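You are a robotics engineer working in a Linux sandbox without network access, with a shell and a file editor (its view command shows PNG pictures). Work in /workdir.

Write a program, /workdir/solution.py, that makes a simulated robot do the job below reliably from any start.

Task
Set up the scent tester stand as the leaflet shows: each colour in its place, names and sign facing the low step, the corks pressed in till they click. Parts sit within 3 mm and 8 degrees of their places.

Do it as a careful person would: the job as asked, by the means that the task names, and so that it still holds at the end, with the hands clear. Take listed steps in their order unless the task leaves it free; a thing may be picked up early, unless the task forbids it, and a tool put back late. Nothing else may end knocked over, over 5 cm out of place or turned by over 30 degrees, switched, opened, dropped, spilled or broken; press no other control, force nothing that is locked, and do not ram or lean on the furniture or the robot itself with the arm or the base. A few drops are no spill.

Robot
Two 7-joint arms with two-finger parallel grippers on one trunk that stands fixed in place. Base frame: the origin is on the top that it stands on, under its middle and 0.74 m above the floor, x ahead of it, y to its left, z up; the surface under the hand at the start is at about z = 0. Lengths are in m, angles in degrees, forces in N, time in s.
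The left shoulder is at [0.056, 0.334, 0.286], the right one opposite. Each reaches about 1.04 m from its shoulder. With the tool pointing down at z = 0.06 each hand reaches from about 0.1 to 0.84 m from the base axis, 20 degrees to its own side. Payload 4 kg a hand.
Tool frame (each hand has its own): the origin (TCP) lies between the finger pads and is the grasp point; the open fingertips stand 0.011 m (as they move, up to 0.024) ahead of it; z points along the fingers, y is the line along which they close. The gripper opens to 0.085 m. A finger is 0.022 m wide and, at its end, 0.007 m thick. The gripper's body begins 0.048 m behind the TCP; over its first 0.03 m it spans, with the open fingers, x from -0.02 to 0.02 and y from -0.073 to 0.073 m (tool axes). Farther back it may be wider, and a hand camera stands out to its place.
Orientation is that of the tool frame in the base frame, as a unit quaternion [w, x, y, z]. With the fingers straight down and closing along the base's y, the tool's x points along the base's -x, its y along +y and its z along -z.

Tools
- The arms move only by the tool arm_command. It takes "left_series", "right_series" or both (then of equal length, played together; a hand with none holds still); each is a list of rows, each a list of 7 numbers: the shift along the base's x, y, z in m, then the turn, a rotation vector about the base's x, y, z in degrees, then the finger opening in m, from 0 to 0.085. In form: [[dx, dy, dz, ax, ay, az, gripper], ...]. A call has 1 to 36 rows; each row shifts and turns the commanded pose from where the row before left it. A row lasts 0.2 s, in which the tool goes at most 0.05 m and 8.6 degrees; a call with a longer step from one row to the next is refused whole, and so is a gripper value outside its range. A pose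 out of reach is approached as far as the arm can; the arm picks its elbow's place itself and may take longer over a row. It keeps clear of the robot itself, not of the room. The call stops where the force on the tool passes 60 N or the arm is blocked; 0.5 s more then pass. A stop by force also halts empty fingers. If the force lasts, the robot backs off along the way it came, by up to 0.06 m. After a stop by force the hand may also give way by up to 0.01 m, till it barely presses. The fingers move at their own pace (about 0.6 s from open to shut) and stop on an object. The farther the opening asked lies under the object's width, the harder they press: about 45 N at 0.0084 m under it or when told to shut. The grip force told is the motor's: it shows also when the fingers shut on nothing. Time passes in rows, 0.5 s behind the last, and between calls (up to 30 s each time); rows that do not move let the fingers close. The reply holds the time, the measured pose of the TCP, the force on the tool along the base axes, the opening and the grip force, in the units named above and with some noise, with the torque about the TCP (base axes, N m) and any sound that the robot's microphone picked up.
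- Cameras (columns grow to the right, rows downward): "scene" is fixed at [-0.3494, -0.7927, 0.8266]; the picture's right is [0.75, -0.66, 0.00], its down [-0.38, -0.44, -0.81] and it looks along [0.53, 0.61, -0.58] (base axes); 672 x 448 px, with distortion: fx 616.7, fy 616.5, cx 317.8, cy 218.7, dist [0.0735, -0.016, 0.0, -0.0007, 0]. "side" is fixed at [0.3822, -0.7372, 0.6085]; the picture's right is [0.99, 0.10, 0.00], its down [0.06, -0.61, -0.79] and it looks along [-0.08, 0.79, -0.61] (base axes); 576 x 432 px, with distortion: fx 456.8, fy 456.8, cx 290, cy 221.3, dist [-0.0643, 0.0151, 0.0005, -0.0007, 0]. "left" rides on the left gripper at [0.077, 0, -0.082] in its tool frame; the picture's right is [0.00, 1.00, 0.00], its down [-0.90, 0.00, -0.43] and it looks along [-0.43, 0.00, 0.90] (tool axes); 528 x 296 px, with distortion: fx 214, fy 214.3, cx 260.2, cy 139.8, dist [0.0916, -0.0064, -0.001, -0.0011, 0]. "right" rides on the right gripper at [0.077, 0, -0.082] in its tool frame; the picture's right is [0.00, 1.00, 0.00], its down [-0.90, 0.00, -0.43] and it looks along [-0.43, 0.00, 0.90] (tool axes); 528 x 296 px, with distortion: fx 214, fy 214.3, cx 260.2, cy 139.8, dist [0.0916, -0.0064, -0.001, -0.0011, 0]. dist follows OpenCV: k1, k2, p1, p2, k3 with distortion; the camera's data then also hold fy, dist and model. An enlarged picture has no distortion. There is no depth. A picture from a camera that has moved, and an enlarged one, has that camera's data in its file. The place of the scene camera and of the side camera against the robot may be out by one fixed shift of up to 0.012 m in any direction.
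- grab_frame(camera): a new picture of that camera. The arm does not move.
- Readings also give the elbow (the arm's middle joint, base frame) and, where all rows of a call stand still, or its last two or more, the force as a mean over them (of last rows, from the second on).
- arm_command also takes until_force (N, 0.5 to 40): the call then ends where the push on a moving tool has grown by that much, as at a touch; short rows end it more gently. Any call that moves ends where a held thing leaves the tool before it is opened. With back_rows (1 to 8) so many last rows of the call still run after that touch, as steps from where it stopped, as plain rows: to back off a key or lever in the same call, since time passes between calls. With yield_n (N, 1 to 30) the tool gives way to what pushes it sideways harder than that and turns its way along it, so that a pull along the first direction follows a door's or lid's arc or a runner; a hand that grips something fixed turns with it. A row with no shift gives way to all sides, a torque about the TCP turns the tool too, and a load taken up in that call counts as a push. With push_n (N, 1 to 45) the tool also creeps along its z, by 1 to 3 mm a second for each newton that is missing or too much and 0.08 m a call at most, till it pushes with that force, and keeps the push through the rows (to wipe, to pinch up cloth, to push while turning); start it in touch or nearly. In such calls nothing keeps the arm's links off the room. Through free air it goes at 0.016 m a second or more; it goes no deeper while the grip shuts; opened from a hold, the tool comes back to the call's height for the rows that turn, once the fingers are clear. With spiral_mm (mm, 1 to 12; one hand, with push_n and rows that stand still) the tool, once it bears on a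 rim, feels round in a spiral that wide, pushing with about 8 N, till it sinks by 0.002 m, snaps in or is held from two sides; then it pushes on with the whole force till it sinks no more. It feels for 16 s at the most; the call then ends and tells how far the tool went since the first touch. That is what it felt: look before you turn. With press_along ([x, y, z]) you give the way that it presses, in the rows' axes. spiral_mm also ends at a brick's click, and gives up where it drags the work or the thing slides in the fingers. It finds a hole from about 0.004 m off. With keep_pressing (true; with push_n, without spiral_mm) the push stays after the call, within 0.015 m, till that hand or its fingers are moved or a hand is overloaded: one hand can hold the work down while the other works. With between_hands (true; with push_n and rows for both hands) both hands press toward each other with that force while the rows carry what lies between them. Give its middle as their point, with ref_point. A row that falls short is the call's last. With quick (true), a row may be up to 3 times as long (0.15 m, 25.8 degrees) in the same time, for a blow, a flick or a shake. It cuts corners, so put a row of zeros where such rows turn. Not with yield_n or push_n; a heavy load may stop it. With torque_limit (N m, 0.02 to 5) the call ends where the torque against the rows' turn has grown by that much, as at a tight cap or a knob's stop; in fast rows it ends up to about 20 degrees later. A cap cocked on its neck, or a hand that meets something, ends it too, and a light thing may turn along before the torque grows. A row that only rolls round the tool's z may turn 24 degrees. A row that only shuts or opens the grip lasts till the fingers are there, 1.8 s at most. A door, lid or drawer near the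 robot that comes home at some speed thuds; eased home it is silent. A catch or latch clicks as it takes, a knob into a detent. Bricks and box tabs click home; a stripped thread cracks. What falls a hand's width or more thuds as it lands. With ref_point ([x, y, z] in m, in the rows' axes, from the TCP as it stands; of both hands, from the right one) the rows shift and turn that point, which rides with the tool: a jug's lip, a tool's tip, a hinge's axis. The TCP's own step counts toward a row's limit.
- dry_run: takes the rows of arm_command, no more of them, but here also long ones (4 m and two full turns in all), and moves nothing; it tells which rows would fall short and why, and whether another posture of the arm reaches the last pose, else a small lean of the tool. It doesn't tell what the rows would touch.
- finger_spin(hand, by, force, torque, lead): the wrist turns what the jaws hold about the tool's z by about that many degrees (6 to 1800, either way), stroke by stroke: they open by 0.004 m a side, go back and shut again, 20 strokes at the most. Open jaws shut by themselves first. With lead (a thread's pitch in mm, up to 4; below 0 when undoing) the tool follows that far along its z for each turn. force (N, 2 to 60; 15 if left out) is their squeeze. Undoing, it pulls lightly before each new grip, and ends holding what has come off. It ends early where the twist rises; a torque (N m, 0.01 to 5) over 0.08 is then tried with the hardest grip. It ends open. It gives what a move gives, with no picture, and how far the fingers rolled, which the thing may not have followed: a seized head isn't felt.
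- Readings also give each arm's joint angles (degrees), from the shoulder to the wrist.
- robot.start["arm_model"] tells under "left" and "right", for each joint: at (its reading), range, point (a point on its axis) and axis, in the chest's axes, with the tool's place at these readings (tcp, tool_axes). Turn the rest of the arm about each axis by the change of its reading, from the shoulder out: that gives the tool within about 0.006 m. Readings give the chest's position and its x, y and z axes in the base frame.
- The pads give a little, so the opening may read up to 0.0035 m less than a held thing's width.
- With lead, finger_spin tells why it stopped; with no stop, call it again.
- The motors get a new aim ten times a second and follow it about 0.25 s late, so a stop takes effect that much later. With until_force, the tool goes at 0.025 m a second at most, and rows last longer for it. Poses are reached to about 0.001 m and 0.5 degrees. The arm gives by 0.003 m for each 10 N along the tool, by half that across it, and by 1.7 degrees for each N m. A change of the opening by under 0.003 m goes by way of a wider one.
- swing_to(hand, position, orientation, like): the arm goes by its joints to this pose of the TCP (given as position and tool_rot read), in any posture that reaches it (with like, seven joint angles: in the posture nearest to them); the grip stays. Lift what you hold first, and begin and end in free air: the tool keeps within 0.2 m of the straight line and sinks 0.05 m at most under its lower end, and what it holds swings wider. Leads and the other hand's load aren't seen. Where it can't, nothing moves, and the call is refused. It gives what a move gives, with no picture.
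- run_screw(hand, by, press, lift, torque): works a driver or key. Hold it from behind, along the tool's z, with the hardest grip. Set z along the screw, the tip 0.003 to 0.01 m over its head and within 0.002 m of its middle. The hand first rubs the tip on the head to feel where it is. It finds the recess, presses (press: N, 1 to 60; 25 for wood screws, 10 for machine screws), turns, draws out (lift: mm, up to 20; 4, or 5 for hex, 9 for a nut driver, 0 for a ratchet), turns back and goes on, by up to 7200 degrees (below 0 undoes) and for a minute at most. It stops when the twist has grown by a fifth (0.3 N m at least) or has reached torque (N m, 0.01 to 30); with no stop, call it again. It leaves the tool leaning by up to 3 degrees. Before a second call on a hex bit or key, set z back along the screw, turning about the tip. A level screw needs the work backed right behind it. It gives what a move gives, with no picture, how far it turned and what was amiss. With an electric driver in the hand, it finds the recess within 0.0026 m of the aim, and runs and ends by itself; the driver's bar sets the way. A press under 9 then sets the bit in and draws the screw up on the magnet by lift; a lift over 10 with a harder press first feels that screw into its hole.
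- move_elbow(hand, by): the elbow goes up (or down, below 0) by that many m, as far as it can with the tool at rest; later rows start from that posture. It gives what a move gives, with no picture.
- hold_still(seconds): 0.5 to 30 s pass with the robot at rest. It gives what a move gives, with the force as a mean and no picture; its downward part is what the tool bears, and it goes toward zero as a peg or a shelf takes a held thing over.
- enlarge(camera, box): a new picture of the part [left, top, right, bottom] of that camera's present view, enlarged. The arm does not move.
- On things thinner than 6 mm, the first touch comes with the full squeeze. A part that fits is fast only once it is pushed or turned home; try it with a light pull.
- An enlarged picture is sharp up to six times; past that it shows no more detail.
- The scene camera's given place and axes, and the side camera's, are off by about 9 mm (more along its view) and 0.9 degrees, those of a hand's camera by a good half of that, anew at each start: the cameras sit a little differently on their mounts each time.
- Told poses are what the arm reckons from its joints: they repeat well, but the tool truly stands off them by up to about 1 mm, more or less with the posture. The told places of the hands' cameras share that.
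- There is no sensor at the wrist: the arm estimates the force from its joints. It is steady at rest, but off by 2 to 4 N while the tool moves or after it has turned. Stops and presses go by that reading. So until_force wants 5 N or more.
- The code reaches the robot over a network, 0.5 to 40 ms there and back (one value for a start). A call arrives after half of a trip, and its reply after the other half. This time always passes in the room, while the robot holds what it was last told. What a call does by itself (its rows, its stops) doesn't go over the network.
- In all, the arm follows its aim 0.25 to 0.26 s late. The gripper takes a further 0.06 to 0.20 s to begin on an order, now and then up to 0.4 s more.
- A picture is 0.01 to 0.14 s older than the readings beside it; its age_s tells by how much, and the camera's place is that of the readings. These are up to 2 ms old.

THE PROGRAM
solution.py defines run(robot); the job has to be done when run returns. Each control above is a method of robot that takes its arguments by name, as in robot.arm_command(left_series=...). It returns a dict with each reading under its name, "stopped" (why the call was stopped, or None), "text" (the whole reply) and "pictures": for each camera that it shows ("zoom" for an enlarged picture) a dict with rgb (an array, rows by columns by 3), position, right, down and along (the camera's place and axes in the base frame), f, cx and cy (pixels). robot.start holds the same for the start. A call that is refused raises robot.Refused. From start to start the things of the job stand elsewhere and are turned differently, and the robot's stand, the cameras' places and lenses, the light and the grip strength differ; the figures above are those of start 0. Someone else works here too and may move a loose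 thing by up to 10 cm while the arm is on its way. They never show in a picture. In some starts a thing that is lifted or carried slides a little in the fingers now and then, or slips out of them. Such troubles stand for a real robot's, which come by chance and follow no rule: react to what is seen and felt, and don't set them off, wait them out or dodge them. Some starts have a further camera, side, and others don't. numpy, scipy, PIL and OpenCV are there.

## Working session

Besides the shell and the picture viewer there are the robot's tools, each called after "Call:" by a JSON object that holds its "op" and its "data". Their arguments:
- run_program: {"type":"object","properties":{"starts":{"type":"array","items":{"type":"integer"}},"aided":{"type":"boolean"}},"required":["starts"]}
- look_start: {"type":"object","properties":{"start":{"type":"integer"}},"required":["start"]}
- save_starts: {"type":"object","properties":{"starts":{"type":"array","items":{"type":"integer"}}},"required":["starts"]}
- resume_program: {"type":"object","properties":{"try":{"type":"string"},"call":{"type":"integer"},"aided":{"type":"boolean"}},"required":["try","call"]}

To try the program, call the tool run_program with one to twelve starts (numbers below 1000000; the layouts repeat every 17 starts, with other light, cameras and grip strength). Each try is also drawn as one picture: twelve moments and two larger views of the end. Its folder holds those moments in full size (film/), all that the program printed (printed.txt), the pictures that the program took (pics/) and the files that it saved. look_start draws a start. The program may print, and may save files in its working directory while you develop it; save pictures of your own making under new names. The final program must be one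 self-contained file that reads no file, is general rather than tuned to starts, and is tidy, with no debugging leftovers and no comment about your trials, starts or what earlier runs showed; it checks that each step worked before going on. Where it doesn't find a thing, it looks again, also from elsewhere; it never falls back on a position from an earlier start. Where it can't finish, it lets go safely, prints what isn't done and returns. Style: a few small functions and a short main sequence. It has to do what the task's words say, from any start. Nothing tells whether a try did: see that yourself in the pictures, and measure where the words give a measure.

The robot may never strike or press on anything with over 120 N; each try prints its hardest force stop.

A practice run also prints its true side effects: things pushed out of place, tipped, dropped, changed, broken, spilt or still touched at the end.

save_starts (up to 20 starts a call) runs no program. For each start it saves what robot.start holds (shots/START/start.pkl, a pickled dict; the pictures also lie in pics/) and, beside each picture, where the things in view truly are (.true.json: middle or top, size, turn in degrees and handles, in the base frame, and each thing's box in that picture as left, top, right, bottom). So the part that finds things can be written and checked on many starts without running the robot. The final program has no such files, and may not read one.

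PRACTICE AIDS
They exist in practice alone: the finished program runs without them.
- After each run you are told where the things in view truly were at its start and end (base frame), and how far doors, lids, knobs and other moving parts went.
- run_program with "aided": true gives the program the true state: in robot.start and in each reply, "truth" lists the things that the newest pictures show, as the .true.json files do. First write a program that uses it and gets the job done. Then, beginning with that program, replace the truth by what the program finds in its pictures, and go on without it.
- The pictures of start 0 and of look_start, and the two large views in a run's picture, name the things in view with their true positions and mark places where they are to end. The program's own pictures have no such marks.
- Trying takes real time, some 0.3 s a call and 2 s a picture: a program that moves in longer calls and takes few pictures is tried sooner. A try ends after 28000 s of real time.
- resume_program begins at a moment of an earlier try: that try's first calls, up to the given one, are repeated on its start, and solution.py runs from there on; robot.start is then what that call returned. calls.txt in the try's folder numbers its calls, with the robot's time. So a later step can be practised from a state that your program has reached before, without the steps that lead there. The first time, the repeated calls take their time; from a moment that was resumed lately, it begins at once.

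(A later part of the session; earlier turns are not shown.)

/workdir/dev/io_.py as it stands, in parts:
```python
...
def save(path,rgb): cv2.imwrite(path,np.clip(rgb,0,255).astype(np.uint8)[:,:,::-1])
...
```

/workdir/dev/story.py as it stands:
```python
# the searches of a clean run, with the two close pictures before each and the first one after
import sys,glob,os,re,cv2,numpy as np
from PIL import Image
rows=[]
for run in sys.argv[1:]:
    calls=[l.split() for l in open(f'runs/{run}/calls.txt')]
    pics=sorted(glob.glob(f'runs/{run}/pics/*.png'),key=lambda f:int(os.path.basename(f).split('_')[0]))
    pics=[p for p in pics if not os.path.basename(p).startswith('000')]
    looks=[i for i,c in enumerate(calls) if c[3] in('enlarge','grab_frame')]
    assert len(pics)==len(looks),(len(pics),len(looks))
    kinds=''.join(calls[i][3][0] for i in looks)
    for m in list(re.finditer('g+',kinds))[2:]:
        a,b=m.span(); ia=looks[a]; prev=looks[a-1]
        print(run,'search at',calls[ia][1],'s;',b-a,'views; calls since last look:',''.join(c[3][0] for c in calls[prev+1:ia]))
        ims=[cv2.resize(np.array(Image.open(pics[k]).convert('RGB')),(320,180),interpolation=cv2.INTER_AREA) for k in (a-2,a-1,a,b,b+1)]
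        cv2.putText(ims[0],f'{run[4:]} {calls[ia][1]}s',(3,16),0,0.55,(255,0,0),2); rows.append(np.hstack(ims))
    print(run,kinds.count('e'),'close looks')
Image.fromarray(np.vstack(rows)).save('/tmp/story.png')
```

Call:
{"op": "run_program", "data": {"starts": [205,206,207,208,209,210]}}

```text
start 205: the program ran to its end; ended at 1174 s after 662 calls; force stops 0; side effects: none; picture: runs/029_start205/film.png
truly, at the start (base frame, m): stepped tester block middle [0.352, 0.035, 0.023], turned -92.0 degrees; red scent tester middle [0.354, -0.409, 0.019], turned -171.0 degrees; red name plaque middle [0.293, 0.284, 0.023], turned -100.0 degrees; blue scent tester middle [0.306, -0.28, 0.019], turned 68.0 degrees; blue name plaque middle [0.358, 0.333, 0.023], turned -100.0 degrees; green scent tester middle [0.467, -0.367, 0.019], turned 113.0 degrees; green name plaque middle [0.315, 0.402, 0.023], turned -100.0 degrees; yellow scent tester middle [0.184, -0.068, 0.019], turned 125.0 degrees; yellow name plaque middle [0.348, 0.274, 0.023], turned -100.0 degrees; black scent tester middle [0.452, -0.177, 0.019], turned -121.0 degrees; black name plaque middle [0.304, 0.343, 0.023], turned -100.0 degrees; purple scent tester middle [0.376, -0.332, 0.019], turned -118.0 degrees; purple name plaque middle [0.369, 0.392, 0.023], turned -100.0 degrees; tester sign middle [0.412, 0.323, 0.051], turned -100.0 degrees; steel shaker middle [0.197, 0.093, 0.024], turned -14.0 degrees; tester cork middle [0.257, -0.344, 0.01], turned 61.0 degrees
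truly, at the end (base frame, m): stepped tester block middle [0.352, 0.035, 0.023], turned -92.0 degrees; red scent tester middle [0.398, 0.126, 0.055], turned -128.0 degrees; red name plaque middle [0.359, 0.128, 0.053], turned -92.0 degrees; blue scent tester middle [0.396, 0.064, 0.055], turned 111.0 degrees; blue name plaque middle [0.356, 0.065, 0.053], turned -93.0 degrees; green scent tester middle [0.394, 0.002, 0.055], turned 171.0 degrees; green name plaque middle [0.354, 0.003, 0.053], turned -92.0 degrees; yellow scent tester middle [0.391, -0.06, 0.055], turned 110.0 degrees; yellow name plaque middle [0.351, -0.058, 0.053], turned -92.0 degrees; black scent tester middle [0.314, 0.115, 0.031], turned -109.0 degrees; black name plaque middle [0.274, 0.116, 0.029], turned -92.0 degrees; purple scent tester middle [0.308, -0.041, 0.031], turned -105.0 degrees; purple name plaque middle [0.268, -0.04, 0.029], turned -92.0 degrees; tester sign middle [0.433, 0.032, 0.081], turned -92.0 degrees; steel shaker middle [0.305, 0.037, 0.036], turned -46.0 degrees; tester cork middle [0.308, -0.041, 0.053], turned 74.0 degrees

start 206: the program ran to its end; ended at 2708 s after 977 calls; force stops 0; side effects: none; picture: runs/029_start206/film.png
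truly, at the start (base frame, m): stepped tester block middle [0.271, 0.124, 0.023], turned 5.0 degrees; red scent tester middle [0.163, -0.15, 0.019], turned 4.0 degrees; red name plaque middle [0.275, 0.288, 0.023], turned -83.0 degrees; blue scent tester middle [0.071, 0.215, 0.019], turned -9.0 degrees; blue name plaque middle [0.321, 0.355, 0.023], turned -83.0 degrees; green scent tester middle [-0.027, -0.126, 0.019], turned 54.0 degrees; green name plaque middle [0.259, 0.407, 0.023], turned -83.0 degrees; yellow scent tester middle [0.201, -0.034, 0.019], turned 0.0 degrees; yellow name plaque middle [0.329, 0.295, 0.023], turned -83.0 degrees; black scent tester middle [0.549, -0.249, 0.019], turned 66.0 degrees; black name plaque middle [0.267, 0.347, 0.023], turned -83.0 degrees; purple scent tester middle [0.289, -0.058, 0.019], turned 142.0 degrees; purple name plaque middle [0.314, 0.414, 0.023], turned -83.0 degrees; tester sign middle [0.376, 0.362, 0.051], turned -83.0 degrees; steel shaker middle [0.06, 0.085, 0.024], turned -175.0 degrees; tester cork middle [0.1, 0.023, 0.01], turned -96.0 degrees
truly, at the end (base frame, m): stepped tester block middle [0.271, 0.124, 0.023], turned 5.0 degrees; red scent tester middle [0.175, 0.159, 0.055], turned -36.0 degrees; red name plaque middle [0.178, 0.119, 0.053], turned 5.0 degrees; blue scent tester middle [0.236, 0.165, 0.055], turned -35.0 degrees; blue name plaque middle [0.239, 0.124, 0.053], turned 5.0 degrees; green scent tester middle [0.298, 0.168, 0.055], turned 104.0 degrees; green name plaque middle [0.302, 0.128, 0.053], turned 5.0 degrees; yellow scent tester middle [0.359, 0.174, 0.055], turned -71.0 degrees; yellow name plaque middle [0.363, 0.134, 0.053], turned 5.0 degrees; black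 scent tester middle [0.196, 0.077, 0.031], turned 86.0 degrees; black name plaque middle [0.199, 0.037, 0.029], turned 5.0 degrees; purple scent tester middle [0.352, 0.09, 0.031], turned 147.0 degrees; purple name plaque middle [0.355, 0.049, 0.029], turned 5.0 degrees; tester sign middle [0.378, 0.362, 0.051], turned -83.0 degrees; steel shaker middle [0.06, 0.085, 0.024], turned -175.0 degrees; tester cork middle [0.175, 0.159, 0.077], turned -92.0 degrees
Stopped, as no hand can get at it. Not in place: tan cork, tan cork, tan cork, tan cork, the sign, the shaker.

start 207: the program ran to its end; ended at 1933 s after 615 calls; force stops 0; side effects: none; picture: runs/029_start207/film.png
truly, at the start (base frame, m): stepped tester block middle [0.38, 0.032, 0.023], turned 0.0 degrees; red scent tester middle [0.443, -0.38, 0.019], turned -104.0 degrees; red name plaque middle [0.286, 0.218, 0.023], turned -100.0 degrees; blue scent tester middle [0.447, -0.201, 0.019], turned -86.0 degrees; blue name plaque middle [0.351, 0.267, 0.023], turned -100.0 degrees; green scent tester middle [0.194, -0.158, 0.019], turned 60.0 degrees; green name plaque middle [0.307, 0.336, 0.023], turned -100.0 degrees; yellow scent tester middle [0.139, -0.263, 0.019], turned -97.0 degrees; yellow name plaque middle [0.34, 0.208, 0.023], turned -100.0 degrees; black scent tester middle [0.665, -0.354, 0.019], turned 20.0 degrees; black name plaque middle [0.297, 0.277, 0.023], turned -100.0 degrees; purple scent tester middle [0.342, -0.17, 0.019], turned -164.0 degrees; purple name plaque middle [0.362, 0.326, 0.023], turned -100.0 degrees; tester sign middle [0.405, 0.257, 0.051], turned -100.0 degrees; steel shaker middle [0.181, 0.076, 0.024], turned 98.0 degrees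; tester cork middle [0.39, -0.1, 0.01], turned -104.0 degrees
truly, at the end (base frame, m): stepped tester block middle [0.38, 0.032, 0.023], turned 0.0 degrees; red scent tester middle [0.443, -0.38, 0.019], turned -104.0 degrees; red name plaque middle [0.287, 0.035, 0.053], turned 0.0 degrees; blue scent tester middle [0.447, -0.201, 0.019], turned -86.0 degrees; blue name plaque middle [0.369, 0.204, 0.033], turned -69.0 degrees; green scent tester middle [0.194, -0.158, 0.019], turned 60.0 degrees; green name plaque middle [0.307, 0.336, 0.023], turned -100.0 degrees; yellow scent tester middle [0.139, -0.263, 0.019], turned -97.0 degrees; yellow name plaque middle [0.34, 0.208, 0.023], turned -100.0 degrees; black scent tester middle [0.665, -0.354, 0.019], turned 20.0 degrees; black name plaque middle [0.297, 0.277, 0.023], turned -100.0 degrees; purple scent tester middle [0.342, -0.17, 0.019], turned -164.0 degrees; purple name plaque middle [0.362, 0.326, 0.023], turned -100.0 degrees; tester sign middle [0.407, 0.256, 0.051], turned -100.0 degrees; steel shaker middle [0.181, 0.076, 0.024], turned 98.0 degrees; tester cork middle [0.39, -0.1, 0.01], turned -104.0 degrees
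Stopped, as no hand can get at it. Not in place: blue plaque, green plaque, yellow plaque, black plaque, purple plaque, red jar, blue jar, green jar, yellow jar, black jar, purple jar, tan cork, tan cork, tan cork, tan cork, tan cork, tan cork, the sign, the shaker.

start 208: the program ran to its end; ended at 1499 s after 772 calls; force stops 0; side effects: none; picture: runs/029_start208/film.png
truly, at the start (base frame, m): stepped tester block middle [0.382, 0.095, 0.023], turned -174.0 degrees; red scent tester middle [0.212, -0.065, 0.019], turned -123.0 degrees; red name plaque middle [0.342, 0.302, 0.023], turned -85.0 degrees; blue scent tester middle [0.592, -0.282, 0.019], turned 87.0 degrees; blue name plaque middle [0.391, 0.366, 0.023], turned -85.0 degrees; green scent tester middle [0.285, -0.269, 0.019], turned 56.0 degrees; green name plaque middle [0.331, 0.421, 0.023], turned -85.0 degrees; yellow scent tester middle [0.1, -0.19, 0.019], turned 97.0 degrees; yellow name plaque middle [0.397, 0.307, 0.023], turned -85.0 degrees; black scent tester middle [0.145, 0.006, 0.019], turned 16.0 degrees; black name plaque middle [0.336, 0.361, 0.023], turned -85.0 degrees; purple scent tester middle [0.433, -0.133, 0.019], turned -110.0 degrees; purple name plaque middle [0.386, 0.426, 0.023], turned -85.0 degrees; tester sign middle [0.446, 0.372, 0.051], turned -85.0 degrees; steel shaker middle [0.229, 0.323, 0.024], turned -165.0 degrees; tester cork middle [0.483, -0.378, 0.01], turned -13.0 degrees
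truly, at the end (base frame, m): stepped tester block middle [0.382, 0.095, 0.023], turned -174.0 degrees; red scent tester middle [0.479, 0.062, 0.055], turned -27.0 degrees; red name plaque middle [0.475, 0.102, 0.053], turned -173.0 degrees; blue scent tester middle [0.417, 0.056, 0.055], turned 154.0 degrees; blue name plaque middle [0.414, 0.095, 0.053], turned -173.0 degrees; green scent tester middle [0.356, 0.049, 0.055], turned 77.0 degrees; green name plaque middle [0.352, 0.088, 0.053], turned -174.0 degrees; yellow scent tester middle [0.294, 0.042, 0.055], turned 88.0 degrees; yellow name plaque middle [0.29, 0.082, 0.053], turned -174.0 degrees; black scent tester middle [0.455, 0.144, 0.031], turned 97.0 degrees; black name plaque middle [0.451, 0.183, 0.029], turned -174.0 degrees; purple scent tester middle [0.3, 0.127, 0.031], turned -89.0 degrees; purple name plaque middle [0.296, 0.167, 0.029], turned -174.0 degrees; tester sign middle [0.39, 0.015, 0.081], turned -174.0 degrees; steel shaker middle [0.377, 0.141, 0.036], turned -174.0 degrees; tester cork middle [0.3, 0.127, 0.053], turned 49.0 degrees

start 209: the program ran to its end; ended at 1138 s after 645 calls; force stops 0; side effects: none; picture: runs/029_start209/film.png
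truly, at the start (base frame, m): stepped tester block middle [0.331, 0.006, 0.023], turned -87.0 degrees; red scent tester middle [0.389, -0.402, 0.019], turned 9.0 degrees; red name plaque middle [0.387, 0.206, 0.023], turned -86.0 degrees; blue scent tester middle [0.424, -0.258, 0.019], turned 89.0 degrees; blue name plaque middle [0.437, 0.27, 0.023], turned -86.0 degrees; green scent tester middle [0.159, -0.311, 0.019], turned -119.0 degrees; green name plaque middle [0.378, 0.326, 0.023], turned -86.0 degrees; yellow scent tester middle [0.226, -0.168, 0.019], turned 161.0 degrees; yellow name plaque middle [0.442, 0.211, 0.023], turned -86.0 degrees; black scent tester middle [0.569, -0.254, 0.019], turned 108.0 degrees; black name plaque middle [0.383, 0.266, 0.023], turned -86.0 degrees; purple scent tester middle [0.317, 0.181, 0.019], turned 118.0 degrees; purple name plaque middle [0.433, 0.33, 0.023], turned -86.0 degrees; tester sign middle [0.492, 0.275, 0.051], turned -86.0 degrees; steel shaker middle [0.252, 0.324, 0.024], turned 3.0 degrees; tester cork middle [0.395, -0.188, 0.01], turned -95.0 degrees
truly, at the end (base frame, m): stepped tester block middle [0.332, 0.004, 0.023], turned -86.0 degrees; red scent tester middle [0.368, 0.099, 0.055], turned 58.0 degrees; red name plaque middle [0.329, 0.096, 0.053], turned -87.0 degrees; blue scent tester middle [0.373, 0.037, 0.055], turned 137.0 degrees; blue name plaque middle [0.333, 0.036, 0.053], turned -87.0 degrees; green scent tester middle [0.377, -0.024, 0.055], turned -160.0 degrees; green name plaque middle [0.337, -0.028, 0.053], turned -86.0 degrees; yellow scent tester middle [0.38, -0.086, 0.055], turned -166.0 degrees; yellow name plaque middle [0.341, -0.088, 0.053], turned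 -86.0 degrees; black scent tester middle [0.286, 0.079, 0.031], turned 111.0 degrees; black name plaque middle [0.246, 0.077, 0.029], turned -86.0 degrees; purple scent tester middle [0.296, -0.077, 0.031], turned 107.0 degrees; purple name plaque middle [0.255, -0.079, 0.029], turned -86.0 degrees; tester sign middle [0.412, 0.009, 0.081], turned -86.0 degrees; steel shaker middle [0.285, 0.001, 0.036], turned -38.0 degrees; tester cork middle [0.373, 0.037, 0.077], turned -61.0 degrees

start 210: the program ran to its end; ended at 981 s after 599 calls; force stops 0; side effects: none; picture: runs/029_start210/film.png
truly, at the start (base frame, m): stepped tester block middle [0.213, 0.026, 0.023], turned -91.0 degrees; red scent tester middle [0.155, -0.165, 0.019], turned 169.0 degrees; red name plaque middle [0.204, 0.227, 0.023], turned -82.0 degrees; blue scent tester middle [0.304, -0.288, 0.019], turned 10.0 degrees; blue name plaque middle [0.25, 0.294, 0.023], turned -82.0 degrees; green scent tester middle [0.189, -0.249, 0.019], turned -74.0 degrees; green name plaque middle [0.186, 0.346, 0.023], turned -82.0 degrees; yellow scent tester middle [0.153, -0.33, 0.019], turned -90.0 degrees; yellow name plaque middle [0.258, 0.235, 0.023], turned -82.0 degrees; black scent tester middle [0.01, -0.248, 0.019], turned 69.0 degrees; black name plaque middle [0.195, 0.286, 0.023], turned -82.0 degrees; purple scent tester middle [0.37, -0.428, 0.019], turned 15.0 degrees; purple name plaque middle [0.241, 0.354, 0.023], turned -82.0 degrees; tester sign middle [0.304, 0.302, 0.051], turned -82.0 degrees; steel shaker middle [0.064, 0.229, 0.024], turned 67.0 degrees; tester cork middle [0.367, 0.103, 0.01], turned -77.0 degrees
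truly, at the end (base frame, m): stepped tester block middle [0.213, 0.026, 0.023], turned -91.0 degrees; red scent tester middle [0.258, 0.119, 0.055], turned -132.0 degrees; red name plaque middle [0.218, 0.12, 0.053], turned -91.0 degrees; blue scent tester middle [0.256, 0.056, 0.055], turned 23.0 degrees; blue name plaque middle [0.217, 0.058, 0.053], turned -91.0 degrees; green scent tester middle [0.255, -0.006, 0.055], turned -45.0 degrees; green name plaque middle [0.215, -0.004, 0.053], turned -91.0 degrees; yellow scent tester middle [0.253, -0.067, 0.055], turned -121.0 degrees; yellow name plaque middle [0.214, -0.067, 0.053], turned -91.0 degrees; black scent tester middle [0.174, 0.106, 0.031], turned -68.0 degrees; black name plaque middle [0.134, 0.106, 0.029], turned -91.0 degrees; purple scent tester middle [0.17, -0.051, 0.031], turned 44.0 degrees; purple name plaque middle [0.131, -0.051, 0.029], turned -91.0 degrees; tester sign middle [0.295, 0.024, 0.081], turned -91.0 degrees; steel shaker middle [0.166, 0.027, 0.036], turned 111.0 degrees; tester cork middle [0.258, 0.119, 0.077], turned -63.0 degrees
```

```bash
cd /workdir; python3 dev/story.py 029_start207 && cp /tmp/story.png /tmp/story207.png; python3 dev/story.py 029_start206; python3 - <<'E'
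from PIL import Image
for f in ('/tmp/story207.png','/tmp/story.png'):
    im=Image.open(f); print(im.size); im.crop((0,0,1600,min(im.size[1],180*(4 if '207' in f else 9)))).save(f)
E
```

```text
029_start207 search at 190.8 s; 4 views; calls since last look: aaaasaasssash
029_start207 search at 297.4 s; 8 views; calls since last look: aaash
029_start207 search at 433.8 s; 8 views; calls since last look: aaash
029_start207 search at 571.2 s; 8 views; calls since last look: aaash
029_start207 search at 708.1 s; 8 views; calls since last look: aaash
029_start207 search at 843.4 s; 8 views; calls since last look: aaash
029_start207 search at 979.1 s; 8 views; calls since last look: aaash
029_start207 search at 1114.4 s; 8 views; calls since last look: aaash
029_start207 search at 1249.5 s; 8 views; calls since last look: aaash
029_start207 search at 1383.7 s; 8 views; calls since last look: aaash
029_start207 search at 1519.6 s; 8 views; calls since last look: aaash
029_start207 search at 1659.0 s; 8 views; calls since last look: aaash
029_start207 search at 1802.0 s; 8 views; calls since last look: aaash
029_start207 67 close looks
029_start206 search at 155.3 s; 8 views; calls since last look: aaaaaassssash
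029_start206 search at 716.1 s; 4 views; calls since last look: aaaaaaash
029_start206 search at 1215.5 s; 8 views; calls since last look: aaaassaasssash
029_start206 search at 1360.9 s; 4 views; calls since last look: aaash
029_start206 search at 1475.4 s; 4 views; calls since last look: aaash
029_start206 search at 1593.0 s; 4 views; calls since last look: aaash
029_start206 search at 1705.9 s; 4 views; calls since last look: aaash
029_start206 search at 1823.3 s; 4 views; calls since last look: aaash
029_start206 search at 1937.3 s; 4 views; calls since last look: aaash
029_start206 search at 2045.3 s; 4 views; calls since last look: aaash
029_start206 search at 2150.8 s; 4 views; calls since last look: aaash
029_start206 search at 2267.2 s; 4 views; calls since last look: aaash
029_start206 search at 2384.4 s; 4 views; calls since last look: aaash
029_start206 search at 2492.7 s; 4 views; calls since last look: aaash
029_start206 search at 2601.0 s; 4 views; calls since last look: aaash
029_start206 160 close looks
(1600, 2340)
(1600, 2700)
```

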